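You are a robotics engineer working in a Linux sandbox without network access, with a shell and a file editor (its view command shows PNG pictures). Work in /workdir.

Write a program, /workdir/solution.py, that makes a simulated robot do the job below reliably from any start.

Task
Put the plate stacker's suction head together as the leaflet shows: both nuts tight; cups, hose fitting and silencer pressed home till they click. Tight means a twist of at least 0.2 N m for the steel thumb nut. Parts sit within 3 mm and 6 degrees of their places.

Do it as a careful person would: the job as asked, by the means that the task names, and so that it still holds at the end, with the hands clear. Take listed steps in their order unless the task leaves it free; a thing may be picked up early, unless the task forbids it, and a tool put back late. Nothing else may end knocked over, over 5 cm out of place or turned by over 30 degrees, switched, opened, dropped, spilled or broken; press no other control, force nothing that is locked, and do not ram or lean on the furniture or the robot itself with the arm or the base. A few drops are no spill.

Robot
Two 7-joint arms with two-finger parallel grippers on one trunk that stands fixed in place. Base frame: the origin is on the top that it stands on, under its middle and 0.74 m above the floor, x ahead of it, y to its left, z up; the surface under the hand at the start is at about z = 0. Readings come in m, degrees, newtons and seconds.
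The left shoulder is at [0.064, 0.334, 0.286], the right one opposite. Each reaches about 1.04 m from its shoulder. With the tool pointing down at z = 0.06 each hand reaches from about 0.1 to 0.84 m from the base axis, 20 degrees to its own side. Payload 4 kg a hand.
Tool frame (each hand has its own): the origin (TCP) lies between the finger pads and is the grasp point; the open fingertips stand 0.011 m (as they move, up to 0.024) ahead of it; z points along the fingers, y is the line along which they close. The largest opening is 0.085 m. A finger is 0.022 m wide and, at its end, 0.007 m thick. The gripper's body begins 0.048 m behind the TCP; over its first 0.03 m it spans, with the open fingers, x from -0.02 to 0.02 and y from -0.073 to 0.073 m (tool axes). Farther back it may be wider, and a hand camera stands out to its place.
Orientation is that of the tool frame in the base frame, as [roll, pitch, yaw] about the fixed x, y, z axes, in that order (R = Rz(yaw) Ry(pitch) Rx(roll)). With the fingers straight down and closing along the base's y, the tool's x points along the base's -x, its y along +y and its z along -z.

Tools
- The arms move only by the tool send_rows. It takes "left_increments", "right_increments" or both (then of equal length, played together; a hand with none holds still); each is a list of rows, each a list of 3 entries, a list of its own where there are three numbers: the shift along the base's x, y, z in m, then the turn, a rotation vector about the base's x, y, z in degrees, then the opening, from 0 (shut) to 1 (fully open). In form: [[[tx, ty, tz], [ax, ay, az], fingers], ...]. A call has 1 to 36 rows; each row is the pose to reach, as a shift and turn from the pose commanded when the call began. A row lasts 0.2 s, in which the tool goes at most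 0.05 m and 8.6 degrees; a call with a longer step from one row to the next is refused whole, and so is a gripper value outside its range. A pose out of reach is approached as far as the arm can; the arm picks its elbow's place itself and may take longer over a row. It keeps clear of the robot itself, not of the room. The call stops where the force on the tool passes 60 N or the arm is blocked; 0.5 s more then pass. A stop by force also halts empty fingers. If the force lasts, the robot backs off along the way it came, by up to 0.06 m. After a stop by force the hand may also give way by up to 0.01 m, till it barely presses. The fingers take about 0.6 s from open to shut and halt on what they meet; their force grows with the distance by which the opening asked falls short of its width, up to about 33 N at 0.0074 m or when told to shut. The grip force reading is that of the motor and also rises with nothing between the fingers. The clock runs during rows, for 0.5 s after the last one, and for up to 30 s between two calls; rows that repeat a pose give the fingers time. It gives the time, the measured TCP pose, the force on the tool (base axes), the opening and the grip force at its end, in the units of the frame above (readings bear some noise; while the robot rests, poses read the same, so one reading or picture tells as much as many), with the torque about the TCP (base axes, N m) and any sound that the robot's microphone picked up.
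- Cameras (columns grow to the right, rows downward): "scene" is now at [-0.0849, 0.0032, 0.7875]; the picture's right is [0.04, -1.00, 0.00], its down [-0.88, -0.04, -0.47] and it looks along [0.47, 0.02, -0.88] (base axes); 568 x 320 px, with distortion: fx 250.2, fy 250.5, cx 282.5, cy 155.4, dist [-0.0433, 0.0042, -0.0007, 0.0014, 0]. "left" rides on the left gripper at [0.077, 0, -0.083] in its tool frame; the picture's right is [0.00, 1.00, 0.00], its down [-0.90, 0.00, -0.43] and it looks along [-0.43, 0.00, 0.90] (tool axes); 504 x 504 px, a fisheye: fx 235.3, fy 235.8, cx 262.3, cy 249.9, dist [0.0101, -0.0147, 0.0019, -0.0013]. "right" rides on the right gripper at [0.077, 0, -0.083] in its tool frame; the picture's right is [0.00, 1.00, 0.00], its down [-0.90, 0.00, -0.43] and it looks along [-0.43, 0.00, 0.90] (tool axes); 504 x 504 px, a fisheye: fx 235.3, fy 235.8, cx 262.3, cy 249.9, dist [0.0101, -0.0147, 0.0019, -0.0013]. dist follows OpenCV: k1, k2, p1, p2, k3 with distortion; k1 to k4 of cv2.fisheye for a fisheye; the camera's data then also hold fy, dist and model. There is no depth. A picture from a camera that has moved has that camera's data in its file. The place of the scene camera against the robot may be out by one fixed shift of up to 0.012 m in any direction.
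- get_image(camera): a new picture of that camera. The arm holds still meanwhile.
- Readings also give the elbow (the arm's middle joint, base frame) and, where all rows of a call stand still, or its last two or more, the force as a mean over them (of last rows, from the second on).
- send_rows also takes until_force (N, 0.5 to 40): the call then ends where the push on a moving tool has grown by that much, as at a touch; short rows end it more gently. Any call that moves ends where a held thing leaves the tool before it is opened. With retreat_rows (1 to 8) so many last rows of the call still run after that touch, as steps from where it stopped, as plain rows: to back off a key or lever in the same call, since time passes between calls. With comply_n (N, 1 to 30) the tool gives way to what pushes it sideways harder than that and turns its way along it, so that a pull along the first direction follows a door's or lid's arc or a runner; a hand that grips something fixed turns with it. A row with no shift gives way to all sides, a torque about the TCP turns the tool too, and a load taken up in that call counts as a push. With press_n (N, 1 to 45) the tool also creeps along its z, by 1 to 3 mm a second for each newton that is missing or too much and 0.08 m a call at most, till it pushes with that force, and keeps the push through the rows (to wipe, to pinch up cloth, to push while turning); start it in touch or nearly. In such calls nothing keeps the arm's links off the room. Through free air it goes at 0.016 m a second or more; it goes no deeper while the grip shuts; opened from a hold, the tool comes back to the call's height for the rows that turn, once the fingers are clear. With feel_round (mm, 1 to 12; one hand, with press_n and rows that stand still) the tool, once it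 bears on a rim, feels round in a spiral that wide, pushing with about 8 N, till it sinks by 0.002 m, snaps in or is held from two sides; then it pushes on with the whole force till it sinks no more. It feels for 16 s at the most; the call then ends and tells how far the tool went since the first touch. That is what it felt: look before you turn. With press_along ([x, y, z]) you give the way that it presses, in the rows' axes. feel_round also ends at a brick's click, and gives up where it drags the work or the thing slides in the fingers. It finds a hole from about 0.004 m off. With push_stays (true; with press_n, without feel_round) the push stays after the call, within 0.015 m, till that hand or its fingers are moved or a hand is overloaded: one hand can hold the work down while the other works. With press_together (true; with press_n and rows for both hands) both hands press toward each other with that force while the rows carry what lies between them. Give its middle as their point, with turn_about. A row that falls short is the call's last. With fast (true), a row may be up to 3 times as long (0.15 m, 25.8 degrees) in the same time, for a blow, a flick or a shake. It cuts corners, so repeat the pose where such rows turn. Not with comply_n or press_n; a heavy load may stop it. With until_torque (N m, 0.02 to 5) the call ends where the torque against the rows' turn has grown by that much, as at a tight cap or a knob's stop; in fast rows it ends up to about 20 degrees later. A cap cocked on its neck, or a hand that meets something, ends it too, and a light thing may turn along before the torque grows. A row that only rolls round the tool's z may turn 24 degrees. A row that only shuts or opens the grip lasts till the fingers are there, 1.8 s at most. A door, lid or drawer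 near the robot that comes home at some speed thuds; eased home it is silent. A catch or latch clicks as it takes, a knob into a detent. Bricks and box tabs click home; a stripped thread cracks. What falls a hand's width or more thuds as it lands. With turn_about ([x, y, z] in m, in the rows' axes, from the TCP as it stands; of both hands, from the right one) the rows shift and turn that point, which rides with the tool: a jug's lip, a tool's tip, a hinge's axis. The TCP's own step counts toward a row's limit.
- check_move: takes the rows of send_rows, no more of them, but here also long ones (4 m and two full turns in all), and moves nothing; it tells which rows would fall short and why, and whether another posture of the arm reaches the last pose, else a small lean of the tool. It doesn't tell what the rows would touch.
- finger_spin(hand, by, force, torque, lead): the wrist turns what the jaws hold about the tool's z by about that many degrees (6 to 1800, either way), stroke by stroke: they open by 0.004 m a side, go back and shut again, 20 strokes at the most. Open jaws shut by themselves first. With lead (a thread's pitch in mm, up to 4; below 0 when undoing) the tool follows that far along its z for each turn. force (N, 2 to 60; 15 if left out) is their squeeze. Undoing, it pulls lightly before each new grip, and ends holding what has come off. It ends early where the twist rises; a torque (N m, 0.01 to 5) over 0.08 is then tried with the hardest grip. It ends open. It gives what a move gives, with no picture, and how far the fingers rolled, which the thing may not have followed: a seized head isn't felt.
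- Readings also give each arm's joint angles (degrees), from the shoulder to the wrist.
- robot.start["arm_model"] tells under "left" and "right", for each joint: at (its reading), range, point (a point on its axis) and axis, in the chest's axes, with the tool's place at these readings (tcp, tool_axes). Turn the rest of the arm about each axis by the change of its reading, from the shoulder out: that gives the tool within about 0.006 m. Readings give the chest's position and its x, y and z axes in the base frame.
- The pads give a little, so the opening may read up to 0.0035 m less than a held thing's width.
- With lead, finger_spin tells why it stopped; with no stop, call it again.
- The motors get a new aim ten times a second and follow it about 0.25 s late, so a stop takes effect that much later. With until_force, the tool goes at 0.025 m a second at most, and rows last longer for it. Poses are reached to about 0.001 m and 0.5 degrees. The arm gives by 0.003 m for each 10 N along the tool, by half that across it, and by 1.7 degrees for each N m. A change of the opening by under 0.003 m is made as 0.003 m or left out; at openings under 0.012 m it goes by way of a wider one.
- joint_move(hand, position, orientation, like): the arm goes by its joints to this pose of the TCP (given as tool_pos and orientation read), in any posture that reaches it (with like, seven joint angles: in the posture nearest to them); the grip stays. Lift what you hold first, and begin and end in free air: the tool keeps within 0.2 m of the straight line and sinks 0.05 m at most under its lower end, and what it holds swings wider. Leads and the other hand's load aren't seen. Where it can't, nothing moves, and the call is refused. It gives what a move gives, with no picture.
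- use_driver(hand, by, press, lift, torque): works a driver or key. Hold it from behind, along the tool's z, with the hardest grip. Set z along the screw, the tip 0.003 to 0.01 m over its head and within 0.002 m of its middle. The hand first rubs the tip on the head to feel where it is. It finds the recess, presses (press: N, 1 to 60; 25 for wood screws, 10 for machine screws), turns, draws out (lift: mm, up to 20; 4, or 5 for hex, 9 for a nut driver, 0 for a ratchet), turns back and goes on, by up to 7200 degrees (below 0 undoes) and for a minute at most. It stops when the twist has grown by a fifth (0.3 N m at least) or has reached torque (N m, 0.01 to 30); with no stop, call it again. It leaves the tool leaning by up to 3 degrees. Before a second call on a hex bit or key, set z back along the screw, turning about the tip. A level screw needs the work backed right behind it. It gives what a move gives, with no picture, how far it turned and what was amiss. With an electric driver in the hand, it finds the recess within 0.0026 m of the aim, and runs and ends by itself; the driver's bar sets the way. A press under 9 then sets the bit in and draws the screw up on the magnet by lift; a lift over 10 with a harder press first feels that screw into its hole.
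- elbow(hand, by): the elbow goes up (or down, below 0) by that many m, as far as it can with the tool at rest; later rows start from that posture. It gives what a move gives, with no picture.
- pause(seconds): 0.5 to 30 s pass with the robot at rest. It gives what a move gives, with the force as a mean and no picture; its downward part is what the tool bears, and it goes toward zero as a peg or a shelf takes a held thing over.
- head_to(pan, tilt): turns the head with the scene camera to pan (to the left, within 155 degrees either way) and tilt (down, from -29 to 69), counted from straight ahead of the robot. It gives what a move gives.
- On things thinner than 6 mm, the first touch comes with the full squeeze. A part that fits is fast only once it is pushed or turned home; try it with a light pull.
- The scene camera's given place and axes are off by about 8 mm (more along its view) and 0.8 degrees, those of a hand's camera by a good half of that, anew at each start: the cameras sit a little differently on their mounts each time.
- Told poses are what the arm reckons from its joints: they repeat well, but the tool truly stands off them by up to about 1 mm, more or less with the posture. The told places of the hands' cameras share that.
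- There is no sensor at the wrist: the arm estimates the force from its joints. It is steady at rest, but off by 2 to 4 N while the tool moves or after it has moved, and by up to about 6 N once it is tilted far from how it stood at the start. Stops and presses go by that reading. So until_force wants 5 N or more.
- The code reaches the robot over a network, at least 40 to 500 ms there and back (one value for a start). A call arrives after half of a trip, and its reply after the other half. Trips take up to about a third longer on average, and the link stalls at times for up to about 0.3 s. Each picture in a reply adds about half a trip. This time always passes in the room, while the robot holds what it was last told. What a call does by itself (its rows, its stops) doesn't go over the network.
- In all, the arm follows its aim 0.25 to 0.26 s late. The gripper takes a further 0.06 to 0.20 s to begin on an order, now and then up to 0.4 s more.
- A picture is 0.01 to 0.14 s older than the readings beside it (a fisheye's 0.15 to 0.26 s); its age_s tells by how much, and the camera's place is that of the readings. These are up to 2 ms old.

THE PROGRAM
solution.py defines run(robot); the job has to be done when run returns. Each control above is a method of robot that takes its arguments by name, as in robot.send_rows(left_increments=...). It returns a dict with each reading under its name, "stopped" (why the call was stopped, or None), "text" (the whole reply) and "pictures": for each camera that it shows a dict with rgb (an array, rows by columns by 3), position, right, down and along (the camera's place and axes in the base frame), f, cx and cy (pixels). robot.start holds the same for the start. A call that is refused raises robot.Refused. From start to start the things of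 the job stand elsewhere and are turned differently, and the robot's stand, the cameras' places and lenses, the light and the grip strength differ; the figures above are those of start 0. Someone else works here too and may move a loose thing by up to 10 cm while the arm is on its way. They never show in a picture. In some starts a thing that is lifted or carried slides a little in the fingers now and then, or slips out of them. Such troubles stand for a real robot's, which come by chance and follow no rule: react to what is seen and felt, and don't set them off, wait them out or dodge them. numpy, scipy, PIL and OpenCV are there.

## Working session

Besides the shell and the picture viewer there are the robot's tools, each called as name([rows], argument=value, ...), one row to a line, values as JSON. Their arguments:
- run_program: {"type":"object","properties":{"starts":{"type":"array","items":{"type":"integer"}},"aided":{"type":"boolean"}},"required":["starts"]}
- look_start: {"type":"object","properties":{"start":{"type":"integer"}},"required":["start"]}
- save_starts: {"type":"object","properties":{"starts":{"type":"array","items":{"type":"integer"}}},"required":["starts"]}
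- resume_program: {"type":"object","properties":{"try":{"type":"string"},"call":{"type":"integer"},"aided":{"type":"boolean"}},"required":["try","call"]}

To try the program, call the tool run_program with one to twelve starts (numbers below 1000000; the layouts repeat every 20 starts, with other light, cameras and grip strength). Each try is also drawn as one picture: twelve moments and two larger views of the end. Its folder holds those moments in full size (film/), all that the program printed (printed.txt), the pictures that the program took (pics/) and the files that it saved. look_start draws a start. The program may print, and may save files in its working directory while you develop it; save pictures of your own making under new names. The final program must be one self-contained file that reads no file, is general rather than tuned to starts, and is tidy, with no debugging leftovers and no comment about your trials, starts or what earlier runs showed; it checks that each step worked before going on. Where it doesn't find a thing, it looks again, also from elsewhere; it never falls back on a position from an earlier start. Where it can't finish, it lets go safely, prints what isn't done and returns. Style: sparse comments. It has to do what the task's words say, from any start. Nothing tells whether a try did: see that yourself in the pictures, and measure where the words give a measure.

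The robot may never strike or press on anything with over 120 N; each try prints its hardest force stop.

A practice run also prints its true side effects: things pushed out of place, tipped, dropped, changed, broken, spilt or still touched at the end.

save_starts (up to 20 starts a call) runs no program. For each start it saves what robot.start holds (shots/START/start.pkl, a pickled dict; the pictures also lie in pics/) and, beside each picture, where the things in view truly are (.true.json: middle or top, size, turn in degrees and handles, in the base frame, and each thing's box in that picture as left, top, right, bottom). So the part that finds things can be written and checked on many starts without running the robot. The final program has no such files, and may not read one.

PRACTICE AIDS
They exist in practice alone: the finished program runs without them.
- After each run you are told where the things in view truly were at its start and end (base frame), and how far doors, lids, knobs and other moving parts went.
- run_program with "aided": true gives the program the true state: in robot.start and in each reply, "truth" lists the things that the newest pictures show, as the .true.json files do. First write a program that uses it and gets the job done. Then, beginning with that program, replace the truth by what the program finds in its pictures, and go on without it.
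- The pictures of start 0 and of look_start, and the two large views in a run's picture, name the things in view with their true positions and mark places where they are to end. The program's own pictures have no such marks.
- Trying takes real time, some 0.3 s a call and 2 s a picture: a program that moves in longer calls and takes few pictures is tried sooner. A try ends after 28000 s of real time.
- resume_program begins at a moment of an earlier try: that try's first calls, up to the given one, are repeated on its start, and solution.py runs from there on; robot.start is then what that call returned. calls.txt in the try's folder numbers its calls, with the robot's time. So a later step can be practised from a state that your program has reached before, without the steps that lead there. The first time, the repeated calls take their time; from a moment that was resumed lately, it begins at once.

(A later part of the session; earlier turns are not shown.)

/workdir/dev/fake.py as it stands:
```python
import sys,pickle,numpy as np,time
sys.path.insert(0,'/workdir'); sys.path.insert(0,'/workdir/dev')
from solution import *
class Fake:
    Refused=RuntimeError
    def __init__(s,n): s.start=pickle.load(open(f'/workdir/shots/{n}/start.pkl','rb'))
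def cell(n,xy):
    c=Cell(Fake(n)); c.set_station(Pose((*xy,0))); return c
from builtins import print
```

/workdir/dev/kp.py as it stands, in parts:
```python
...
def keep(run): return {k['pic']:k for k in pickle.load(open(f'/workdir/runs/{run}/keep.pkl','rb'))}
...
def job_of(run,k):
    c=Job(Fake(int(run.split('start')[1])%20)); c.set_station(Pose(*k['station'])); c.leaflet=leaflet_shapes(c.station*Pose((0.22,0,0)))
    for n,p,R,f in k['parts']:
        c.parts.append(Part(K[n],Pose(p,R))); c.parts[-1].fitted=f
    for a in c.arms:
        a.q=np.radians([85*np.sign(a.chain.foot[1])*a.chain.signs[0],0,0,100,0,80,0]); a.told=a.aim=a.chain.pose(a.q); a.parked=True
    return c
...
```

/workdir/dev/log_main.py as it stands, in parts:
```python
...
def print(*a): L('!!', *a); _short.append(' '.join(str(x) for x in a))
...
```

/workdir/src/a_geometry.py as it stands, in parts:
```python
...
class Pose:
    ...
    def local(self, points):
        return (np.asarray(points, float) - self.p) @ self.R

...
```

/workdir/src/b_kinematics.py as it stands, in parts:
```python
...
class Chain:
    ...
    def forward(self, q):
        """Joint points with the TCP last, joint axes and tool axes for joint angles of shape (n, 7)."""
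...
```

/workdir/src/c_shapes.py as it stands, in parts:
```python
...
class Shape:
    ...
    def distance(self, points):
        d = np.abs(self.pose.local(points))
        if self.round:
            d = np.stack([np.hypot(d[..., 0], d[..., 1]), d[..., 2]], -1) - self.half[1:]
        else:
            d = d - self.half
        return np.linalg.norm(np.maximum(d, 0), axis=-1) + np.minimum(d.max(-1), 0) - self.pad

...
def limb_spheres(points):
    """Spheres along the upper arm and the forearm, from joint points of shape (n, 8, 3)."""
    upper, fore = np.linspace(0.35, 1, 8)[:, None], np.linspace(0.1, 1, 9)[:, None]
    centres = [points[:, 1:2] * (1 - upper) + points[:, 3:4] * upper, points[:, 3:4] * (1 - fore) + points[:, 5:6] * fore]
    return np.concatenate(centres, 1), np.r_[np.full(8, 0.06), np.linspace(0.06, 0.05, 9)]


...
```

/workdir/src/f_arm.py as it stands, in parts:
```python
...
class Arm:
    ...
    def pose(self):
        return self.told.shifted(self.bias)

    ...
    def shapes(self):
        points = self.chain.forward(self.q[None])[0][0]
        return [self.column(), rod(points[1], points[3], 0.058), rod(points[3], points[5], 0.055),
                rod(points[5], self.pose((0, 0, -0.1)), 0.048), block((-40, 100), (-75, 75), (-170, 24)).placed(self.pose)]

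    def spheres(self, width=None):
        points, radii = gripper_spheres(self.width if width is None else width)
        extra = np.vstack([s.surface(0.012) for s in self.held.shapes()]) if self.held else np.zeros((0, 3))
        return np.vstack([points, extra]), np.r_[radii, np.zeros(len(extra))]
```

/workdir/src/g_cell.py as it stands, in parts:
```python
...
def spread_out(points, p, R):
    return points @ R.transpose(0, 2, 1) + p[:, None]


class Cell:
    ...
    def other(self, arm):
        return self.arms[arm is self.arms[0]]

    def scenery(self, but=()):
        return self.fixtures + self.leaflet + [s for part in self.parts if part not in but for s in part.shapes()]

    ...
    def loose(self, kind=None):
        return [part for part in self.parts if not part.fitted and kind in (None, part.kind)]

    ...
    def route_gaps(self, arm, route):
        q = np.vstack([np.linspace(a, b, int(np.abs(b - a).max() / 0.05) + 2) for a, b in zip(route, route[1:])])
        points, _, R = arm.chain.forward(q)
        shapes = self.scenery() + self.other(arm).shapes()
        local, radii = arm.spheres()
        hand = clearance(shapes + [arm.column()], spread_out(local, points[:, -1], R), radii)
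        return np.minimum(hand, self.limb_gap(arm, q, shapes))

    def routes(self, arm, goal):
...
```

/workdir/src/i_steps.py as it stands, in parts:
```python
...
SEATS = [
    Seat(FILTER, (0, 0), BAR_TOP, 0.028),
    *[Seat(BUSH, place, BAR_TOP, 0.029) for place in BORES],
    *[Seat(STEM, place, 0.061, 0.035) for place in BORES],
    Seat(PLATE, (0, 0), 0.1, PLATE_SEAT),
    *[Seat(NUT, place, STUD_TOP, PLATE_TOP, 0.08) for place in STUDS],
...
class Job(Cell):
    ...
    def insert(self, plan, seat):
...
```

```bash
cd /workdir && cat src/a_geometry.py src/b_kinematics.py src/c_shapes.py src/f_arm.py
```

```text
"""Assembles the plate stacker's suction head in the order of its leaflet."""
import collections
import contextlib
import functools
import itertools

import cv2
import numpy as np
from scipy.optimize import least_squares
from scipy.spatial.transform import Rotation

MM = 1e-3
EX, EY, EZ = np.eye(3)
CAMERA_AT = np.array([0.077, 0.0, -0.083])
DOWN = np.diag([-1.0, 1.0, -1.0])


class Trouble(Exception):
    """A step did not work out; it may be tried again."""


class Refusal(Trouble):
    """The robot would not make a move."""


def unit(v):
    v = np.asarray(v, float)
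    return v / (np.linalg.norm(v, axis=-1, keepdims=True) + 1e-12)


def turn(vector):
    return Rotation.from_rotvec(vector).as_matrix()


def about_z(degrees):
    return turn(np.radians(degrees) * EZ)


def rotvec(R):
    return Rotation.from_matrix(R).as_rotvec()


def angle(a, b):
    return float(np.degrees(np.arccos(np.clip(unit(a) @ unit(b), -1, 1))))


def attitude(yaw=0.0, tilt=0.0, side=0.0):
    """Tool axes: fingers down, the camera toward the robot; tilt swings the fingers away from the camera."""
    return about_z(yaw) @ turn(np.radians(side) * EX) @ turn(-np.radians(tilt) * EY) @ DOWN


def frame_of(axis):
    z = unit(axis)
    x = unit(np.cross(EY if abs(z[1]) < 0.9 else EX, z))
    return np.column_stack([x, np.cross(z, x), z])


class Pose:
    def __init__(self, p=(0, 0, 0), R=np.eye(3)):
        self.p, self.R = np.array(p, float), np.array(R, float)

    def __call__(self, points):
        return np.asarray(points, float) @ self.R.T + self.p

    def __mul__(self, other):
        return Pose(self(other.p), self.R @ other.R)

    def inv(self):
        return Pose(-self.p @ self.R, self.R.T)

    def local(self, points):
        return (np.asarray(points, float) - self.p) @ self.R

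    def shifted(self, d):
        return Pose(self.p + d, self.R)

    def nudged(self, v):
        """Moved by a shift and a rotation vector in its own axes."""
        return self * Pose(v[:3], turn(v[3:6]))

    @property
    def axis(self):
        return self.R[:, 2]


# ---------------------------------------------------------------- kinematics

def spin(k, a):
    """Rotations by the angles a about axis k (1 is y, 2 is z)."""
    i, j = (k + 1) % 3, (k + 2) % 3
    R = np.zeros(np.shape(a) + (3, 3))
    R[..., k, k] = 1
    R[..., i, i] = R[..., j, j] = np.cos(a)
    R[..., j, i] = np.sin(a)
    R[..., i, j] = -np.sin(a)
    return R


def wrap(a):
    return (a + np.pi) % (2 * np.pi) - np.pi


class Chain:
    """A shoulder-elbow-wrist arm whose joints turn about z, y, z, y, z, y, z when it stands upright."""
    AXES = (2, 1, 2, 1, 2, 1, 2)

    def __init__(self, model, chest):
        points = np.array(model['point'] + [model['tcp']])
        R, self.links, self.signs = np.eye(3), [], []
        for i, k in enumerate(self.AXES):
            axis = unit(model['axis'][i])
            self.signs.append(np.sign((R @ axis)[k]))
            R = R @ turn(-np.radians(model['at'][i]) * axis)
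            self.links.append(R @ (points[i + 1] - points[i]))
        self.signs = np.array(self.signs)
        self.tool = np.diag(np.sign(np.diag(R @ np.array(model['tool_axes']).T)))
        self.foot = points[0] + chest
        self.low, self.high = np.radians(model['range']).T

    def forward(self, q):
        """Joint points with the TCP last, joint axes and tool axes for joint angles of shape (n, 7)."""
        R, points, axes = np.eye(3), [np.tile(self.foot, (len(q), 1))], []
        for i, k in enumerate(self.AXES):
            R = R @ spin(k, self.signs[i] * q[:, i])
            axes.append(R[:, :, k] * self.signs[i])
            points.append(points[-1] + R @ self.links[i])
        return np.stack(points, 1), np.stack(axes, 1), R @ self.tool

    def pose(self, q):
        points, _, R = self.forward(q[None])
        return Pose(points[0, -1], R[0])

    def track(self, q, p, R, steps=4):
        """Least joint motion from q to the poses (p, R); also tells which were reached."""
        for _ in range(steps):
            points, axes, now = self.forward(q)
            miss = np.concatenate([p - points[:, -1], rotvec(R @ now.transpose(0, 2, 1))], 1)
            J = np.concatenate([np.cross(axes, points[:, -1:] - points[:, :-1]), axes], 2)
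            dq = (J @ np.linalg.solve(J.transpose(0, 2, 1) @ J + 1e-5 * np.eye(6), miss[..., None]))[..., 0]
            q = q + np.clip(dq, -0.3, 0.3)
        return q, np.abs(miss).max(1) < 1e-3

    def postures(self, p, R, swivels):
        """Joint angles of shape (poses, variants, 7) for a set of upper-arm rolls and both wrist flips."""
        upper, fore, hand = (sum(link[2] for link in self.links[i:i + 2]) for i in (1, 3, 5))
        reach = p - R[:, :, 2] * hand - self.foot - self.links[0][2] * EZ
        bend = np.arccos(np.clip(((reach ** 2).sum(1) - upper ** 2 - fore ** 2) / (2 * upper * fore), -1, 1))
        found = []
        for roll in np.radians(swivels):
            vx, vy = fore * np.sin(bend) * np.cos(roll), fore * np.sin(bend) * np.sin(roll)
            out = np.sqrt(np.maximum(reach[:, 0] ** 2 + reach[:, 1] ** 2 - vy ** 2, 1e-6))
            lean = np.arctan2(out, reach[:, 2]) - np.arctan2(vx, upper + fore * np.cos(bend))
            pan = np.arctan2(reach[:, 1], reach[:, 0]) - np.arctan2(vy, out)
            W = (spin(2, pan) @ spin(1, lean) @ spin(2, roll) @ spin(1, bend)).transpose(0, 2, 1) @ R @ self.tool
            for s in (1, -1):
                wrist = [np.arctan2(s * W[:, 1, 2], s * W[:, 0, 2]), s * np.arccos(np.clip(W[:, 2, 2], -1, 1)),
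                         np.arctan2(s * W[:, 2, 1], -s * W[:, 2, 0])]
                found.append(np.column_stack([pan, lean, np.full(len(p), roll), bend] + wrist) * self.signs)
        q = np.stack(found, 1)
        n = q.shape[1]
        q, reached = self.track(q.reshape(-1, 7), np.repeat(p, n, 0), np.repeat(R, n, 0))
        return wrap(q).reshape(-1, n, 7), reached.reshape(-1, n)

    def margins(self, q):
        return np.degrees(np.minimum(q - self.low, self.high - q))


# ---------------------------------------------------------------- shapes of the robot and the station

TABLE, STEEL, DARK, PLEATS, BRASS, BRONZE, BLUE, RED, SHADE, OTHER = range(10)


class Shape:
    """A box, or a cylinder about its z axis when round. A pad widens it for collision checks."""

    def __init__(self, pose, half, skin=OTHER, round=False, pad=0.0):
        self.pose, self.half, self.skin, self.round, self.pad = pose, np.array(half, float), skin, round, pad

    def placed(self, pose):
        return Shape(pose * self.pose, self.half, self.skin, self.round, self.pad)

    def distance(self, points):
        d = np.abs(self.pose.local(points))
        if self.round:
            d = np.stack([np.hypot(d[..., 0], d[..., 1]), d[..., 2]], -1) - self.half[1:]
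        else:
            d = d - self.half
        return np.linalg.norm(np.maximum(d, 0), axis=-1) + np.minimum(d.max(-1), 0) - self.pad

    def hit(self, origin, rays):
        """How far each ray runs before it meets the shape."""
        o, d = self.pose.local(origin), rays @ self.pose.R + 1e-12
        a, b = (-self.half - o) / d, (self.half - o) / d
        near, far = np.minimum(a, b).max(-1), np.maximum(a, b).min(-1)
        if self.round:
            k = d[..., 0] ** 2 + d[..., 1] ** 2
            mid = -(d[..., :2] @ o[:2]) / k
            span = mid ** 2 - (o[:2] @ o[:2] - self.half[0] ** 2) / k
            root = np.sqrt(np.maximum(span, 0))
            near, far = np.maximum(near, mid - root), np.minimum(far, mid + root)
        return np.where((near < far) & (near > 0), near, np.inf)

    def surface(self, spacing):
        counts = np.ceil(2 * self.half / spacing).astype(int) + 1
        grid = np.stack(np.meshgrid(*[np.linspace(-1, 1, n) for n in counts]), -1).reshape(-1, 3)
        grid = grid[np.abs(grid).max(1) == 1]
        if self.round:
            grid[:, :2] /= np.maximum(np.hypot(grid[:, :1], grid[:, 1:2]), 1)
        return self.pose(grid * self.half)


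def block(x, y, z, skin=OTHER, pad=0.0):
    """A box from its ranges in mm."""
    ranges = np.array([x, y, z]) * MM
    return Shape(Pose(ranges.mean(1)), np.ptp(ranges, axis=1) / 2, skin, pad=pad)


def rod(a, b, radius, skin=OTHER, pad=0.0):
    a, b = np.array(a, float), np.array(b, float)
    return Shape(Pose((a + b) / 2, frame_of(b - a)), [radius, radius, np.linalg.norm(b - a) / 2], skin, True, pad)


def clearance(shapes, points, radii=0.0, enough=0.03):
    """Least gap between the shapes and each set of spheres; points has the shape (sets, spheres, 3)."""
    radii = np.broadcast_to(radii, points.shape[:-1])
    gaps = np.full(points.shape[:-1], enough)
    low, high = points.min((0, 1)), points.max((0, 1))
    for shape in shapes:
        reach = np.abs(shape.pose.R) @ shape.half + shape.pad + enough
        a, b = shape.pose.p - reach, shape.pose.p + reach
        if (a > high + radii.max()).any() or (b < low - radii.max()).any():
            continue
        near = (points[..., 2] - radii < b[2]) & (points[..., 1] + radii > a[1]) & (points[..., 1] - radii < b[1])
        gaps[near] = np.minimum(gaps[near], shape.distance(points[near]) - radii[near])
    return gaps.min(-1)


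def fingertip(width):
    """How far the fingertips stand ahead of the TCP."""
    return np.sqrt(0.0575 ** 2 - (width / 2 - 0.0057) ** 2) - 0.033


def gripper_shapes(width):
    """The pads first, then the linkage and the palm, in tool axes."""
    h, tip = width / 2 / MM, fingertip(width) / MM
    swing = 0.8 * (1 - h / 42.5) - 0.13
    crank = (30.6 + 31.8 * np.cos(swing), -83 + 31.8 * np.sin(swing))
    pads = [block((-11, 11), (h, h + 7), (tip - 38, tip)), block((-9, 9), (h + 7, h + 12.5), (tip - 38, tip - 6))]
    links = [block((-14, 14), (h + 1, h + 16), (tip - 52, tip - 38))]
    knee = (h + 25.5, tip - 50.5)
    for a, b, wide in (((13.2, -77), (h + 7.5, tip - 44), 19.5), (crank, knee, 18), ((h + 9, tip - 41), knee, 14)):
        a, b = np.array([0, *a]) * MM, np.array([0, *b]) * MM
        along = unit(b - a)
        pose = Pose((a + b) / 2, np.column_stack([EX, np.cross(along, EX), along]))
        links.append(Shape(pose, [wide * MM, 0.0065, np.linalg.norm(b - a) / 2 + 0.004]))
    half_turn = Pose(R=about_z(180))
    return (pads + [s.placed(half_turn) for s in pads],
            links + [s.placed(half_turn) for s in links] + [block((-20, 20), (-25, 25), (-100, -48))])


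@functools.lru_cache(64)
def gripper_spheres(width):
    pads, links = gripper_shapes(width)
    groups = [(s.surface(0.0056), 0.0) for s in pads] + [(s.surface(0.014), 0.002) for s in links]
    groups += [([(0, y, -0.082) for y in (-0.028, 0.028)], 0.022),
               (circle((0, 0, -0.086), 0.053, 24)[0], 0.002), (circle((0, 0, -0.103), 0.037, 10)[0], 0.017),
               ([(0, 0, -0.138)], 0.054), ([(0, 0, z) for z in np.arange(-0.17, -0.31, -0.022)], 0.044),
               ([(0.084, 0, -0.1)], 0.028), ([(0.053, 0, -0.112)], 0.02),
               ([(0.056, y, -0.158) for y in (-0.03, 0, 0.03)], 0.027)]
    return np.vstack([g for g, _ in groups]), np.concatenate([np.full(len(g), r) for g, r in groups])


def limb_spheres(points):
    """Spheres along the upper arm and the forearm, from joint points of shape (n, 8, 3)."""
    upper, fore = np.linspace(0.35, 1, 8)[:, None], np.linspace(0.1, 1, 9)[:, None]
    centres = [points[:, 1:2] * (1 - upper) + points[:, 3:4] * upper, points[:, 3:4] * (1 - fore) + points[:, 5:6] * fore]
    return np.concatenate(centres, 1), np.r_[np.full(8, 0.06), np.linspace(0.06, 0.05, 9)]


POST = [rod((0, 0, 0), (0, 0, 0.09), 0.055, pad=0.003), block((-130, 66), (-28, 28), (88, 107), pad=0.004),
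        rod((0, 0, 0.1), (-0.11, 0, 0.8), 0.03, pad=0.01)]

# The station in its own frame: the origin is on the table under the middle of the manifold bar.
BAR_TOP = 0.052
PLATE_SEAT = 0.067
PLATE_TOP = 0.073
STUD_TOP = 0.0855
BORES = [(x, y) for x in (0.017, -0.017) for y in (0.036, -0.036)]
STUDS = [(0.0, 0.078), (0.0, -0.078)]
AIR_IN, EXHAUST = (0.0, 0.119), (0.0, -0.119)
PLATE_REST = Pose((0.1, 0.26, 0.012), about_z(90))
STEM_RACK = [(0.004, 0.217 + 0.042 * k, 0.006) for k in range(4)]
TABLE_TOP = block((-360, 460), (-620, 620), (-100, 0), TABLE)
FIXTURES = [
    TABLE_TOP,
    block((-400, 480), (620, 2000), (-100, 10)),
    block((475, 600), (-2000, 2000), (-100, 1500)),
    block((-52, 52), (-150, 150), (0, 8), BLUE),
    block((-32, 32), (-135, 135), (8, 52), STEEL),
    block((-64, 24), (196, 364), (0, 32), STEEL), block((-64, 24), (184, 376), (0, 4), STEEL),
    block((-64, 24), (-364, -196), (0, 20), STEEL), block((-64, 24), (-376, -184), (0, 4), STEEL),
    block((68, 132), (200, 208), (0, 12), STEEL), block((68, 132), (312, 320), (0, 12), STEEL),
    block((90, 110), (208, 312), (0, 4), STEEL),
    block((-32, -14), (99, 135), (51, 52.1)), block((-32, -14), (-135, -99), (51, 52.1)),
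    *[block((-44, 44), (y - 14, y + 14), (8, 38), BLUE) for y in (-99, 99)],
    *[rod((-0.049, y, 0.023), (0.049, y, 0.023), 0.005, STEEL) for y in (-0.099, 0.099)],
    *[rod((x, y, BAR_TOP), (x, y, top), r, STEEL) for x, y in STUDS for top, r in ((PLATE_SEAT, 0.008), (STUD_TOP, 0.004))],
]


def leaflet_shapes(pose, spare=0.0):
    """The leaflet and the stand behind it; pose is the middle of its lower edge."""
    face = pose * Pose(R=turn(np.radians(30) * EY))
    half = 210 + spare / MM
    return [block((0, 150), (-half, half), (0, 300), pad=0.006 + spare).placed(face)]


# ---------------------------------------------------------------- one arm

class Arm:
    """Poses are in the frame of the measured station; bias leads from the arm's own readings to it.

    held is the part in the hand, with its pose in the tool's frame.
    """

    def __init__(self, robot, side):
        self.robot, self.side = robot, side
        self.chain = Chain(robot.start['arm_model'][side], np.array(robot.start['chest position']))
        self.bias = np.zeros(3)
        self.read(robot.start)
        self.aim, self.grip = self.told, 1.0
        self.mount = Pose(CAMERA_AT, (self.told.inv() * camera_pose(robot.start['pictures'][side])).R)
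        self.held, self.parked, self.snapped = None, False, False

    def read(self, reply):
        def of(name):
            return reply[f'{self.side}_{name}']
        self.reply = reply
        self.told = Pose(of('tool_pos'), Rotation.from_euler('xyz', of('orientation'), degrees=True).as_matrix())
        self.q = np.radians(of('joint angles'))
        self.width, self.force = of('grip_width'), np.array(of('wrist_force'))

    @property
    def pose(self):
        return self.told.shifted(self.bias)

    @property
    def goal(self):
        return self.aim.shifted(self.bias)

    def call(self, control, aim, **arguments):
        try:
            reply = getattr(self.robot, control)(**arguments)
        except self.robot.Refused as refusal:
            raise Refusal(f'{control} was refused: {refusal}') from None
        self.read(reply)
        self.parked = False
        self.snapped |= 'snap' in str(reply.get('heard'))
        astray = aim is None or reply['stopped'] or any('out of reach' in key for key in reply)
        self.aim = self.told if astray else aim
        if self.held and (self.width < 0.004 or 'left the tool' in str(reply['stopped'])):
            self.held = None
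            raise Trouble('it slipped out of the fingers')
        return reply

    def rows(self, goal, step):
        shift, twist = goal.p - self.goal.p, np.degrees(rotvec(goal.R @ self.aim.R.T))
        n = int(np.clip(np.ceil(max(np.linalg.norm(shift) / step, np.linalg.norm(twist) / 6)), 1, 30))
        return [[(shift * k / n).tolist(), (twist * k / n).tolist(), self.grip] for k in range(1, n + 1)]

    def line(self, goal, step=0.025, hold=0, **options):
        rows = self.rows(goal, step)
        aim = None if 'press_n' in options else goal.shifted(-self.bias)
        return self.call('send_rows', aim, **{f'{self.side}_increments': rows + rows[-1:] * hold}, **options)

    def descend(self, goal, force=8):
        """Goes on till it bears on something; returns how far above the goal that was."""
        self.line(goal, 0.003, until_force=force)
        return self.pose.p[2] - goal.p[2]

    def press(self, force, **options):
        return self.line(self.goal, hold=4, press_n=force, press_along=[0, 0, -1], **options)

    def rise(self, height):
        return self.line(self.goal.shifted(height * EZ), 0.012)

    def set_width(self, width):
        self.grip = float(np.clip(width / 0.085, 0, 1))
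        return self.line(self.goal)

    def swing(self, q):
        pose = self.chain.pose(q)
        orientation = Rotation.from_matrix(pose.R).as_euler('xyz', degrees=True)
        return self.call('joint_move', pose, hand=self.side, position=pose.p.tolist(), orientation=orientation.tolist(),
                         like=np.degrees(q).tolist())

    def column(self):
        return rod(self.chain.foot * (1, 1, 0), self.chain.foot + 0.175 * EZ, 0.047, pad=0.004)

    def upright(self):
        """The room that the upper arm takes when it is parked."""
        return rod(self.chain.foot + 0.1 * EZ, self.chain.foot + 0.56 * EZ, 0.062)

    def shapes(self):
        points = self.chain.forward(self.q[None])[0][0]
        return [self.column(), rod(points[1], points[3], 0.058), rod(points[3], points[5], 0.055),
                rod(points[5], self.pose((0, 0, -0.1)), 0.048), block((-40, 100), (-75, 75), (-170, 24)).placed(self.pose)]

    def spheres(self, width=None):
        points, radii = gripper_spheres(self.width if width is None else width)
        extra = np.vstack([s.surface(0.012) for s in self.held.shapes()]) if self.held else np.zeros((0, 3))
        return np.vstack([points, extra]), np.r_[radii, np.zeros(len(extra))]
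```

```bash
cd /workdir && cat dev/log_main.py dev/brief.py dev/kp.py; cat src/e1_station.py src/e2_parts.py
```

```text
NAMES = {'hose fitting': FITTING, 'dust filter': FILTER, 'guide bush': BUSH, 'plunger stem': STEM, 'steel thumb nut': NUT, 'suction cup': CUP, 'keeper plate': PLATE, 'silencer': SILENCER}
import time as _t, pickle as _p, builtins as _b, traceback as _tb
_log = []
def L(*a): _log.append(' '.join(str(x) for x in a))
def print(*a): L('!!', *a); _short.append(' '.join(str(x) for x in a))
_short = []
def mm(v): return np.round(np.asarray(v) * 1e3, 1).tolist()
_S = dict(n=0, truth=None, pics=0, keep=[])
def _wrap(owner, name, after):
    f = owner[name] if isinstance(owner, dict) else getattr(owner, name)
    def g(*a, **k):
        r = f(*a, **k); after(r, *a, **k); return r
    if isinstance(owner, dict): owner[name] = g
    else: setattr(owner, name, g)
def _call(r, arm, control, aim, **k):
    _S['n'] += 1
    extra = {x: str(r[x])[-150:].split('; the commanded')[0].replace('the force on the tool changed by as much as was asked', 'F') if x != 'stopped' else str(r[x]).split('; the commanded')[0].replace('the force on the tool changed by as much as was asked', 'F')[:200] for x in r if not x.startswith(('stopped ', 'left_', 'right_', 'chest', 'head')) and x not in ('pictures', 'truth', 'text', 't') and 'joints allow' not in x and r[x]}
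    opts = {x: v for x, v in k.items() if x not in ('hand', 'position', 'orientation', 'like', 'press_along') and 'increments' not in x}
    if control != 'joint_move' or extra:
        L(f"  c{_S['n']} t{r['t']:.0f} {arm.side[0]} {control[:9]} {opts or ''} p{mm(arm.pose.p - _S['job'].station.p) if _S['job'].station else ''} F{arm.force.round(0).tolist()} w{arm.width * 1e3:.1f}", extra or '')
_wrap(Arm, 'call', _call)
def _near(kind, p):
    t = [x for x in _S['truth'] or [] if NAMES.get(x['name']) is kind]
    if not t: return ''
    x = min(t, key=lambda x: np.linalg.norm(p - x['centre']))
    return f"truth-belief {mm(x['centre'] - p)} tilt {x['tilt']}"
def _look(v, job, arm):
    L(f"  c{_S['n']} pic {_S['pics']} {arm.side}")
    if arm.held:
        p = Part(arm.held.kind, arm.pose * arm.held.pose); L('   in hand', _near(p.kind, p.middle))
    _S['keep'].append(dict(picture=_S['picture'], truth=_S['truth'], pic=_S['pics'], cam=(v.cam.p, v.cam.R), tool=(v.tool.p, v.tool.R), width=v.width,
        robot=[(s.pose.p, s.pose.R, s.half, s.round) for s in v.robot], held=arm.held and (arm.held.kind.name, arm.held.pose.p, arm.held.pose.R),
        station=job.station and (job.station.p, job.station.R), parts=[(p.kind.name, p.pose.p, p.pose.R, p.fitted) for p in job.parts]))
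_wrap(Cell, 'look', _look)
_wrap(globals(), 'measure', lambda r, views, part, *a: L('   measured', part.kind.name, mm(part.middle - _S['job'].station.p), 'tilt', round(angle(part.pose.axis, EZ)), 'share', round(r, 2), _near(part.kind, part.middle)))
_wrap(Job, 'plan', lambda r, job, part, seat: L('   plan', r and f"{r.arm.side} seats {r.seats} tilt {angle(r.grasp.tool.axis, -EZ):.0f} short {r.grasp.short * 1e3:.1f} low {r.grasp.low * 1e3:.1f} open {r.pick.opening * 1e3:.0f} cost {r.cost:.1f}"))
_wrap(globals(), 'bar_offset', lambda r, *a: np.abs(r).max() > 0.001 and L('   bar offset', mm(r)))
def _shows(r, view, part, shapes):
    t = Part(part.kind, part.pose); share = refine([view], t, np.r_[0.0007, 0.0007, 0.002, np.radians([1, 1, 0.3])], shapes, (2.5, 1.5))
    L('   shows', r, round(share, 2), mm(t.middle - part.middle), _near(part.kind, part.middle))
_wrap(globals(), 'shows_at', _shows)
_wrap(Job, 'lower', lambda r, *a: L('   left', mm(r)))
_wrap(Job, 'survey', lambda r, job: L('station', mm(job.station.p), [mm(a.bias) for a in job.arms], collections.Counter(p.kind.name for p in job.parts)))
_fit = Job.fit
def _fit2(job, seat):
    L('==', seat.kind.name, mm(seat.pose.p), 'cpu', round(_t.process_time())); return _fit(job, seat)
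Job.fit = _fit2
_init = Job.__init__
def _init2(job, robot):
    _S['job'] = job; _init(job, robot)
Job.__init__ = _init2
_run = run
def run(robot):
    class Proxy:
        def __getattr__(s, k): return getattr(robot, k)
        def get_image(s, camera):
            r = robot.get_image(camera=camera); _S['n'] += 1; _S['pics'] += 1
            _S['truth'], _S['picture'] = r.get('truth'), r['pictures'][camera]; return r
    t = _t.time()
    try: _run(Proxy())
    except Exception: print(_tb.format_exc())
    finally:
        open('log.txt', 'w').write('\n'.join(_log) + '\n')
        for k in _S['keep']: k['picture'] = {a: b for a, b in k['picture'].items()}
        _p.dump(_S['keep'], open('keep.pkl', 'wb'))
        _b.print('\n'.join(_short[-12:]), '| t', round(max(a.reply['t'] for a in _S['job'].arms)), 'calls', _S['n'], 'real', round(_t.time() - t), 'cpu', round(_t.process_time()))
import sys,re
f=sys.argv[1]; a=sys.argv[2] if len(sys.argv)>2 else 'station'; n=int(sys.argv[3]) if len(sys.argv)>3 else 400
L=open(f'/workdir/runs/{f}/log.txt').read().split('\n'); i=next(k for k,l in enumerate(L) if re.search(a,l)); out=[]; last=''
for l in L[i:]:
    if re.match(r'  c\d+ t\d+ . send_rows  p.* w[\d.]+ $',l) or ' pic ' in l: continue
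    if "'until_force': 10" in l and 'stopped' not in l: continue
    if l.startswith('   plan') and l[:32]==last: continue
    if l.startswith('   plan'): last=l[:32]
    if l.startswith('=='): last=''
    l=l.replace('truth-belief','T').replace('send_rows ','').replace("'stopped': ",'').replace(' (right hand)','').replace(' (left hand)','').replace('stopped in ','').replace(', ',' ').replace('.0 ',' ').replace('.0]',']').replace("'",'')
    out.append(l[:170].strip())
print('\n'.join(out[:n]))
import sys; sys.path.insert(0,'/workdir/dev')
from fake import *
K={k.name:k for k in (FILTER,BUSH,STEM,NUT,CUP,FITTING,SILENCER,PLATE)}
def keep(run): return {k['pic']:k for k in pickle.load(open(f'/workdir/runs/{run}/keep.pkl','rb'))}
def view_of(k):
    w=View(k['picture'],Pose(*k['cam']),Pose(*k['tool']),k['width'],[Shape(Pose(p,R),h,round=r) for p,R,h,r in k['robot']]); w.raw=k['picture']['rgb']; w.truth=k['truth']; return w
def job_of(run,k):
    c=Job(Fake(int(run.split('start')[1])%20)); c.set_station(Pose(*k['station'])); c.leaflet=leaflet_shapes(c.station*Pose((0.22,0,0)))
    for n,p,R,f in k['parts']:
        c.parts.append(Part(K[n],Pose(p,R))); c.parts[-1].fitted=f
    for a in c.arms:
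        a.q=np.radians([85*np.sign(a.chain.foot[1])*a.chain.signs[0],0,0,100,0,80,0]); a.told=a.aim=a.chain.pose(a.q); a.parked=True
    return c
def overlay(w,parts,scale=1,colour=(0,255,0),im=None,shapes=()):
    im=cv2.resize(np.ascontiguousarray(w.raw),None,fx=scale,fy=scale,interpolation=cv2.INTER_CUBIC) if im is None else im
    for p in parts:
        pts,_=part_edges(w,p.kind,p.pose,shapes)
        for u in w.project(p.pose(pts)): cv2.circle(im,tuple(int(a) for a in (u+.5)*scale),1,colour,-1)
    return im
def cut(im,w,point,scale,half):
    u=((w.project(point)+.5)*scale).astype(int); im=np.pad(im,((half,half),(half,half),(0,0))); return im[u[1]:u[1]+2*half,u[0]:u[0]+2*half][::-1,::-1]
def save(ims,cols):
    from PIL import Image
    ims=list(ims); ims+=[ims[0]*0]*(-len(ims)%cols)
    Image.fromarray(np.vstack([np.hstack(ims[i:i+cols]) for i in range(0,len(ims),cols)])).save('/tmp/m.png')


# ---------------------------------------------------------------- finding the station

def rough_station(view):
    """Matches the blue plate, the grey bar on it and the table around it in a top view of the scene picture."""
    cell = 0.004
    x, y = np.meshgrid(np.arange(-0.1, 0.8, cell), np.arange(-0.8, 0.8, cell), indexing='ij')
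    layers = []
    for z in (0.008, BAR_TOP):
        rgb = sample(view.rgb, view.project(np.stack([x, y, np.full_like(x, z)], -1))) + 8
        layers.append(np.log(rgb[..., 2] / rgb[..., 0]))
    table = np.median(layers[0][(np.abs(x - 0.25) < 0.2) & (np.abs(y) < 0.35)])
    low, high = (layer - table for layer in layers)
    blue, plain, grey = low > 0.8, np.abs(low) < 0.12, (high > 0.15) & (high < 0.7)
    u, v = np.meshgrid(np.arange(-50, 51) * cell, np.arange(-50, 51) * cell, indexing='ij')
    best, found = 1.6, None
    for yaw in range(-30, 31, 2):
        a, b, _ = np.moveaxis(np.stack([u, v, 0 * u], -1) @ about_z(yaw), -1, 0)
        zones = ((blue, (a > -0.052) & (a < -0.032) & (np.abs(b) < 0.15)),
                 (grey, (np.abs(a) < 0.03) & (np.abs(b) < 0.135)),
                 (plain, ((a > -0.075) & (a < -0.056) & (np.abs(b) < 0.15))
                  | ((np.abs(a + 0.01) < 0.05) & (np.abs(np.abs(b) - 0.165) < 0.012))))
        shares = [cv2.filter2D(mask.astype(np.float32), -1, np.float32(zone / zone.sum())) for mask, zone in zones]
        score = np.where(shares[0] > 0.4, sum(shares), 0)
        i = np.unravel_index(score.argmax(), score.shape)
        if score[i] > best:
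            best, found = score[i], Pose((x[i], y[i], 0), about_z(yaw))
    return found


def match_outline(view, pose, outline, shifts, yaws):
    """The pose, among shifted and turned ones, whose outline lies on the strongest edges."""
    points, tangents = outline
    best, found = -1.0, pose
    for yaw in yaws:
        turned = Pose(pose.p, about_z(yaw) @ pose.R)
        world = turned(points)
        _, normal = view.normals(world, tangents @ turned.R.T)
        uv = view.project(world + shifts[:, None])
        change = np.linalg.norm(sample(view.rgb, uv + 1.5 * normal) - sample(view.rgb, uv - 1.5 * normal), axis=-1)
        score = (np.minimum(change, 50) * view.inside(uv)).mean(1)
        if score.max() > best:
            best, found = score.max(), turned.shifted(shifts[score.argmax()])
    return found


def grid(reach, step, heights=(0.0,)):
    side = np.arange(-reach, reach + step / 2, step)
    return np.array(list(itertools.product(side, side, heights)))


def station_edges(view, pose, outline, shapes=()):
    points, tangents = outline
    seen = view.in_sight(pose(points), [s.placed(pose) for s in FIXTURES] + list(shapes))
    return points[seen], tangents[seen]


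def fit_mount(views, mount, station):
    """The camera's pose on the hand and the bar's pose that agree best with all views."""
    outline = bar_outline()
    bar = match_outline(views[0], station, outline, grid(0.045, 0.0018), np.arange(-4, 4.1, 1))
    loose = []
    for view in views:
        rough = match_outline(view, bar, outline, grid(0.015, 0.0015, (-0.006, -0.002, 0.002, 0.006)), (-1, 0, 1))
        visible = station_edges(view, rough, outline)
        v, _ = fit_edges([view], lambda v, i: (rough.nudged(v), view.cam), lambda v, i: visible, np.zeros(6),
                         [0.01] * 3 + [0.02] * 3, (4, 3, 2))
        loose.append(rough.nudged(v))

    def place(v, i):
        return Pose(bar.p + v[6:9], turn(v[9] * EZ) @ bar.R), views[i].tool.shifted(v[10 + 3 * i:13 + 3 * i]) * mount.nudged(v)

    def disagreement(v):
        corners = np.array([(x, y, BAR_TOP) for x in (-0.03, 0.03) for y in (-0.1, 0.1)])
        gaps = [cam.local(pose(corners)) - view.cam.local(seen(corners))
                for (pose, cam), view, seen in zip((place(v, i) for i in range(len(views))), views, loose)]
        return np.r_[np.ravel(gaps) / 0.0005, (v - prior) / spread]

    spread = np.array([0.006] * 3 + [0.012] * 3 + [0.02, 0.02, 0.0007, 0.1] + [0.0002] * 3 * len(views))
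    prior = np.zeros(len(spread))
    prior[8] = -bar.p[2]
    v = least_squares(disagreement, prior, x_scale=spread, loss='soft_l1').x
    visible = [station_edges(view, seen, outline) for view, seen in zip(views, loose)]
    v, share = fit_edges(views, place, lambda v, i: visible[i], v, spread, (2.5, 1.5, 1.5), prior)
    return mount.nudged(v), place(v, 0)[0], share


# ---------------------------------------------------------------- the parts

class Grasp:
    """The tool's pose in a part's frame and the part's width between the pads."""

    def __init__(self, tool, width, cost=0.0):
        self.tool, self.width, self.cost, self.short = tool, width, cost, 0.0
        self.corners = tool([(a, b * (width / 2 + 0.007), fingertip(width)) for a in (-0.011, 0.011) for b in (-1, 1)])
        self.low = self.corners[:, 2].min()


def tool_at(R, height, width, x, depth):
    """The tool's pose that has this height of a part's axis depth mm into the pads and x mm off their middle."""
    return Pose(height * EZ - R @ (x * MM, 0, fingertip(width) - depth * MM), R)


def between_pads(tool, width, heights):
    line = tool.local(heights[:, None] * EZ)
    return (np.abs(line[:, 0]) < 0.0105) & (line[:, 2] < fingertip(width) - 0.0005)


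class Kind:
    """A turned part. Its outline lists (radius, height, skin up to the next point) in mm from foot to top.

    The pads take it between the heights of zone and stay above floor; in its seat it is sunk that deep.
    """
    rolls = range(0, 360, 15)
    tilts = (0, 15, -15, 30, -30, 40, 50, 60, -45, -60)

    def __init__(self, name, count, outline, zone, width, sunk=0, floor=-99, bore=0):
        self.name, self.count, self.zone, self.width = name, count, np.array(zone) * MM, width * MM
        self.sunk, self.floor, self.bore = sunk * MM, floor * MM, bore * MM
        self.outline = np.array(outline)[:, :2] * MM
        self.radius, self.length = self.outline.max(0)
        self.sections = [(a, b, point[2]) for a, b, point in zip(self.outline, self.outline[1:], outline) if b[1] > a[1]]
        self.body = [rod(a[1] * EZ, b[1] * EZ, max(a[0], b[0]), skin) for a, b, skin in self.sections]
        self.core = [rod(a[1] * EZ, b[1] * EZ, min(a[0], b[0]) - 0.0002) for a, b, _ in self.sections]
        self.pieces = np.array([np.vstack([circle(z * EZ, r, 16)[0] for r, z in (a, b)]) for a, b, _ in self.sections])

    @property
    def size(self):
        """How far it reaches from its middle."""
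        return np.linalg.norm(self.pieces - self.length / 2 * EZ, axis=-1).max()

    def rests(self):
        """The ways it can rest on a level top, as poses about its middle."""
        r, z = self.outline.T
        centre = np.average((z[1:] + z[:-1]) / 2, weights=(r[1:] + r[:-1]) ** 2 * np.diff(z))
        pitch = min(np.radians(np.arange(-25, 25.1, 0.5)), key=lambda a: (r * np.cos(a) - (z - centre) * np.sin(a)).max())
        axes = [EZ, -EZ][:1 + (self is not NUT)]
        axes += [about_z(yaw) @ (np.cos(pitch), 0, np.sin(pitch)) for yaw in range(0, 360, 15)]
        return [self.resting(frame_of(axis)) for axis in axes]

    def steady_rests(self):
        """Groups of rests in which to set it down, the handier group first."""
        upright = [rest for rest in self.rests() if rest.axis[2] > 0.9 and self.outline[0, 0] > 0.006]
        lying = [rest for rest in self.rests() if abs(rest.axis[2]) < 0.9]
        return [group for group in (upright[::3], lying[::2]) if group]

    def resting(self, R):
        pose = Pose(-R[:, 2] * self.length / 2, R)
        r, z = self.outline.T
        return pose.shifted(-(pose.p[2] + z * R[2, 2] - r * np.hypot(*R[:2, 2])).min() * EZ)

    def edges(self, eye):
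        """Rims and side outlines as seen from eye, in the part's own frame."""
        curves = [circle(z * EZ, r, int(r / 0.0003)) for r, z in self.outline]
        curves += [circle(z * EZ, self.bore, 14) for z in (0, self.length) if self.bore]
        for (r0, z0), (r1, z1), _ in self.sections:
            cosine = (r0 + (r1 - r0) / (z1 - z0) * (eye[2] - z0)) / np.hypot(*eye[:2])
            for side in (1, -1) if abs(cosine) < 0.9 and z1 - z0 > 0.003 else ():
                out = turn(side * np.arccos(cosine) * EZ) @ unit(eye * (1, 1, 0))
                curves.append(stroke(r0 * out + z0 * EZ, r1 * out + z1 * EZ, int((z1 - z0) / 0.0015)))
        return joined(curves)

    @functools.cache
    def seating_grasps(self):
        """Per tilt a list of grasps across the zone, best first. Some have to let go short of the seat."""
        choices, span = [], np.ptp(self.zone)
        for tilt in self.tilts:
            found = []
            for x, depth in itertools.product(range(-10, 11, 2), range(15)):
                grasp = Grasp(tool_at(attitude(0, tilt), self.zone.mean(), self.width, x, depth), self.width)
                contact = between_pads(grasp.tool, self.width, np.linspace(*self.zone, 40)).mean() * span
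                grasp.short = max(0.0, self.sunk + 0.0012 - grasp.low)
                grasp.cost = ((tilt / 50) ** 2 * (1 if tilt > 0 else 1.6) + abs(tilt) / 50 + grasp.short / 0.008 + abs(x) / 20
                              + 2 * (1 - min(1.0, contact / min(span - 0.002, 0.018))) + depth / 1000)
                if contact > min(0.007, 0.7 * span) and grasp.low > self.floor and grasp.short <= max(0.6 * self.sunk, 0):
                    found.append(grasp)
            choices.append(sorted(found, key=lambda grasp: grasp.cost))
        return choices

    @functools.cache
    def staging_grasps(self):
        """Lists of grasps anywhere across the part or on its ends, for setting it down again."""
        choices, heights = [], np.arange(0.0005, self.length, 0.001)
        radii = np.interp(heights, self.outline[:, 1], self.outline[:, 0])
        for tilt, height in itertools.product((0, 30, 45, 60, 75, 90, 105, 120, 135, 150, -30, -60, -90, -120, -150), heights[3::4]):
            R, found = attitude(0, tilt), []
            for depth in range(10, 0, -1):
                held = radii[between_pads(tool_at(R, height, self.width, 0, depth), self.width, heights)]
                contact, width = (held > held.max() - 0.001).sum(), 2 * held.max()
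                if contact > 5:
                    cost = 2 * (1 - min(1.0, contact / 9)) + 100 * (self.width - width) + 20 * abs(height - self.zone.mean())
                    found.append(Grasp(tool_at(R, height, width, 0, depth), width, max(cost, 0) + 0.01 * abs(depth - 6)))
            choices.append(sorted(found, key=lambda grasp: grasp.cost))
        for lean in (0, 20, -20):
            R = attitude(0, 90) @ about_z(90) @ turn(np.radians(lean) * EY)
            choices.append([Grasp(tool_at(R, self.length / 2, self.length, 0, depth), self.length, 1.2) for depth in range(8, 1, -1)])
        return choices


class Plate(Kind):
    rolls, tilts = (0, 180), (0,)

    def __init__(self):
        super().__init__('keeper plate', 1, [(28, 0, STEEL), (28, 6, STEEL)], zone=(0, 6), width=56, sunk=-8)
        self.body = self.core = [block((-94, 94), (-28, 28), (0, 6), DARK)]
        self.pieces = np.array([block((x, x + 47), (-28, 28), (0, 6)).surface(1) for x in range(-94, 94, 47)])
        self.sections = self.sections * len(self.pieces)

    def rests(self):
        return [Pose(R=about_z(yaw)) for yaw in range(0, 180, 5)]

    def staging_grasps(self):
        return self.seating_grasps()

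    def edges(self, eye):
        top = self.length * (eye[2] > 0)
        holes = [circle((y, x, top), r, 18) for places, r in ((BORES, 0.00575), (STUDS, 0.0045)) for x, y in places]
        return joined(rectangle(0.094, 0.028, top, 0.004) + holes)


FILTER = Kind('dust filter', 1, [(9.5, 0, DARK), (11, 2, DARK), (11, 4, PLEATS), (11, 28, DARK), (11, 38, DARK)],
              zone=(26, 38), width=22, sunk=24)
BUSH = Kind('guide bush', 4, [(8, 0, BRASS), (8, 23, BRASS), (11, 23, BRASS), (11, 32, BRASS)],
            zone=(23, 32), width=22, sunk=23, bore=4.4)
STEM = Kind('plunger stem', 4, [(4, 0, STEEL), (4, 26, STEEL), (8, 26, STEEL), (8, 30, STEEL), (5, 30, STEEL), (5, 55, STEEL),
                                (3.25, 55, STEEL), (3.25, 65, STEEL)], zone=(33, 55), width=10, sunk=26, floor=32)
NUT = Kind('thumb nut', 2, [(12.7, 0, STEEL), (12.7, 15, STEEL)], zone=(3, 15), width=25, bore=4)
CUP = Kind('suction cup', 4, [(8, 0, RED), (8, 9, RED), (12, 13, RED), (10, 17, RED), (14, 22, RED)], zone=(12, 22), width=28)
FITTING = Kind('hose fitting', 1, [(5, 0, STEEL), (5, 12.5, STEEL), (7.5, 12.5, STEEL), (7.5, 21, BLUE), (8.3, 21, BLUE),
                                   (8.3, 37, BLUE)], zone=(21, 37), width=16.6, sunk=12.5)
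SILENCER = Kind('silencer', 1, [(5, 0, BRASS), (5, 12.5, BRASS), (8, 12.5, BRASS), (8, 24, BRONZE), (7.5, 24, BRONZE),
                                (4.5, 44, BRONZE)], zone=(12.5, 24), width=16, sunk=12.5)
PLATE = Plate()
NUT.tilts = (0,)
ALIKE = [[BUSH, SILENCER], [NUT, FILTER, STEM], [CUP], [FITTING], [PLATE]]


class Part:
    """Its pose has the origin at the middle of the foot and z toward the top."""

    def __init__(self, kind, pose, sure=False):
        self.kind, self.pose, self.sure = kind, pose, sure
        self.range, self.fitted = np.inf, False

    @property
    def middle(self):
        return self.pose(self.kind.length / 2 * EZ)

    def shapes(self):
        return [shape.placed(self.pose) for shape in self.kind.body]

    def moved(self, v):
        """The pose after a shift and a turn about the part's middle."""
        R = turn(v[3:6])
        return Pose(self.middle + v[:3] + R @ (self.pose.p - self.middle), R @ self.pose.R)
```

```bash
cd /workdir && python dev/brief.py 018_start7 station 70; echo ......; python dev/brief.py 018_start3 '== suction cup' 40; tail -3 runs/018_start*/printed.txt; ls -la runs/018_start*/log.txt
```

```text
station [190.2 -240.1 -0] [[0 0 0.1] [-0.2 -0.9 0.2]] Counter({plunger stem: 4 guide bush: 4 suction cup: 2 keeper plate: 1 thumb nut: 1 dust filter: 1 hose fitting: 1})
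== dust filter [0 0 28] cpu 18
plan left seats True tilt 0 short 0 low 27 open 36 cost 0.9
measured dust filter [134.5 72.1 18.5] tilt 0 share 0.84 T [-0.7 0 0.5] tilt 0
in hand T [-0.6 0.1 -0] tilt 1
c60 t150 l {until_force: 8} p[-0 -0.1 79.1] F[1 0 5] w21.7
left -0.2
shows True 0.79 [0.2 -0.2 -1.7] T [-0.2 0.1 0] tilt 0
== guide bush [17 36 29] cpu 21
plan left seats True tilt 0 short 0 low 24.5 open 36 cost 0.8
measured guide bush [-49 20.7 24.1] tilt 0 share 0.9 T [-0.2 0.4 -0.1] tilt 0
in hand T [-0.3 -0.5 -0] tilt 0
c79 t180 l {until_force: 8} p[17.4 35.7 78.2] F[-0 2 4] w21.7
left 0.3
shows True 0.96 [-0.1 -0.7 -0.7] T [-0.2 0 0] tilt 0
== guide bush [17 -36 29] cpu 22
plan left seats True tilt 40 short 6.1 low 18.1 open 36 cost 4.1
!! guide bush: there is no clear way for the left arm
!! guide bush: there is no clear way for the left arm
!! guide bush: there is no clear way for the left arm
!! guide bush: there is no clear way for the left arm
!! guide bush: there is no clear way for the left arm
!! guide bush: there is no clear way for the left arm
!! guide bush: there is no clear way for the left arm
!! guide bush: there is no clear way for the left arm
!! guide bush: there is no clear way for the left arm
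!! guide bush: there is no clear way for the left arm
!! guide bush: there is no clear way for the left arm
!! guide bush: there is no clear way for the left arm
!! Stopped: the guide bush could not be fitted.
!! Not done: guide bush guide bush guide bush plunger stem plunger stem plunger stem plunger stem keeper plate thumb nut thumb nut suction cup suction cup suction cup suc

......
== suction cup [17 36 91] cpu 43
plan left seats True tilt 0 short 0 low 13 open 42 cost 0.9
!! suction cup: there is no clear way for the left arm
shows False 0.14 [-0.2 -0.3 1] T [-58.8 -253.6 -71] tilt 0
!! suction cup: there is no clear way for the left arm
shows False 0.18 [-0.2 0 -0.5] T [-58.8 -253.6 -71] tilt 0
!! suction cup: there is no clear way for the left arm
shows False 0.13 [-0.1 0.3 0.1] T [-58.8 -253.6 -71] tilt 0
!! suction cup: there is no clear way for the left arm
shows False 0.13 [0.1 0.4 -0.3] T [-58.8 -253.6 -71] tilt 0
!! suction cup: there is no clear way for the left arm
shows False 0.12 [0 0.7 1.2] T [-58.8 -253.6 -71] tilt 0
!! suction cup: there is no clear way for the left arm
shows False 0.16 [-0.1 0 -0.2] T [-58.8 -253.6 -71] tilt 0
!! suction cup: there is no clear way for the left arm
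shows False 0.13 [0.2 0.3 -0.1] T [-58.8 -253.6 -71] tilt 0
!! suction cup: there is no clear way for the left arm
shows False 0.1 [-0.1 0.4 0.2] T [-58.8 -253.6 -71] tilt 0
!! suction cup: there is no clear way for the left arm
shows False 0.13 [0.2 0.2 0.3] T [-58.8 -253.6 -71] tilt 0
!! suction cup: there is no clear way for the left arm
shows False 0.07 [0 0.5 0.4] T [-58.8 -253.6 -71] tilt 0
!! suction cup: there is no clear way for the left arm
shows False 0.1 [0 0.2 -0.4] T [-58.8 -253.6 -71] tilt 0
!! suction cup: there is no clear way for the left arm
shows False 0.11 [-0.2 0.7 0.1] T [-58.8 -253.6 -71] tilt 0
!! Stopped: the suction cup could not be fitted.
!! Not done: suction cup suction cup suction cup suction cup hose fitting silencer.

-rw-r--r-- 1 agent agent 30656 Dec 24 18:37 runs/018_start0/log.txt
-rw-r--r-- 1 agent agent 21281 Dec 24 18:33 runs/018_start3/log.txt
-rw-r--r-- 1 agent agent 30592 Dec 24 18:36 runs/018_start4/log.txt
-rw-r--r-- 1 agent agent  7880 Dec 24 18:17 runs/018_start7/log.txttail: option used in invalid context -- 3
```

```bash
cd /workdir && cat dev/fake.py; cat build.sh; cat > /tmp/r1.py <<'E'
import sys; sys.path.insert(0,'/workdir/dev')
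from kp import *
for run,si in (('018_start7',2),('018_start3',12)):
    ks=keep(run); k=ks[max(ks)]; c=job_of(run,k)
    seat=SEATS[si]; print(seat.kind.name)
    for part in sorted(c.loose(seat.kind), key=lambda part: np.linalg.norm(part.middle - c.station.p))[:1]:
        plan=c.plan(part,seat); arm=plan.arm
        print(arm.side, np.degrees(plan.pick.q).round(), plan.pick.tool.p.round(3), np.degrees(arm.q).round())
        for route in c.routes(arm,plan.pick.q):
            g=c.route_gaps(arm,[arm.q]+route); print(len(route), (g[[0,g.argmin(),-1]]*1e3).round(1), g.argmin(), len(g))
        q=plan.pick.q[None]; points,_,R=arm.chain.forward(q); local,radii=arm.spheres()
        P=spread_out(local,points[:,-1],R)
        for i,s in enumerate(c.scenery()+c.other(arm).shapes()):
            d=s.distance(P[0])-radii; d2=(s.distance(limb_spheres(points)[0][0])-limb_spheres(points)[1]).min()
            if d.min()<0.015 or d2<0.015: print(i-len(c.scenery()), s.pose.p.round(3), s.half.round(3), d.min().round(4), local[d.argmin()].round(3), d2.round(4))
E
python /tmp/r1.py
```

```text
import sys,pickle,numpy as np,time
sys.path.insert(0,'/workdir'); sys.path.insert(0,'/workdir/dev')
from solution import *
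class Fake:
    Refused=RuntimeError
    def __init__(s,n): s.start=pickle.load(open(f'/workdir/shots/{n}/start.pkl','rb'))
def cell(n,xy):
    c=Cell(Fake(n)); c.set_station(Pose((*xy,0))); return c
from builtins import print
#!/bin/bash
cd /workdir && cat src/*.py $1 > solution.py && python -c "import solution"
guide bush
left [ 140.   61.   53.   94.   -4.   52. -101.] [ 0.094 -0.142  0.027] [-85.   0.   0. 100.   0.  80.   0.]
1 [ 30.  -90.4  25.9] 70 80
2 [ 30.  -90.3  25.9] 75 85
2 [ 30.  -90.8  25.9] 72 83
3 [ 30.  -90.4  25.9] 77 88
3 [ 30.  -89.1  25.9] 81 92
3 [ 30.  -90.2  25.9] 79 92
3 [ 30.  -89.   25.9] 83 96
3 [ 30.  -82.5  25.9] 93 109
4 [ 30.  -95.8  25.9] 82 93
5 [ 30.  -41.2  25.9] 78 118
4 [ 30.  -82.8  25.9] 88 101
5 [ 30.  -42.7  25.9] 114 134
suction cup
left [  75.   71.    0.   19.   -0.   89. -135.] [ 0.248 -0.358  0.057] [-85.   0.   0. 100.   0.  80.   0.]
1 [ 30.  -38.9  30. ] 40 57
2 [ 30.  -29.2  30. ] 45 62
2 [ 30.  -26.7  30. ] 40 64
3 [ 30.  -15.6  30. ] 45 69
3 [30.  -1.6 30. ] 50 73
3 [ 30.  -45.8  30. ] 44 71
3 [ 30.  -38.3  30. ] 48 75
3 [ 30.  -38.2  30. ] 58 85
4 [30.  -0.6 30. ] 69 81
5 [30.  -0.6 30. ] 102 114
4 [ 30.  -20.4  30. ] 73 85
5 [ 30.  -20.4  30. ] 110 122
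```

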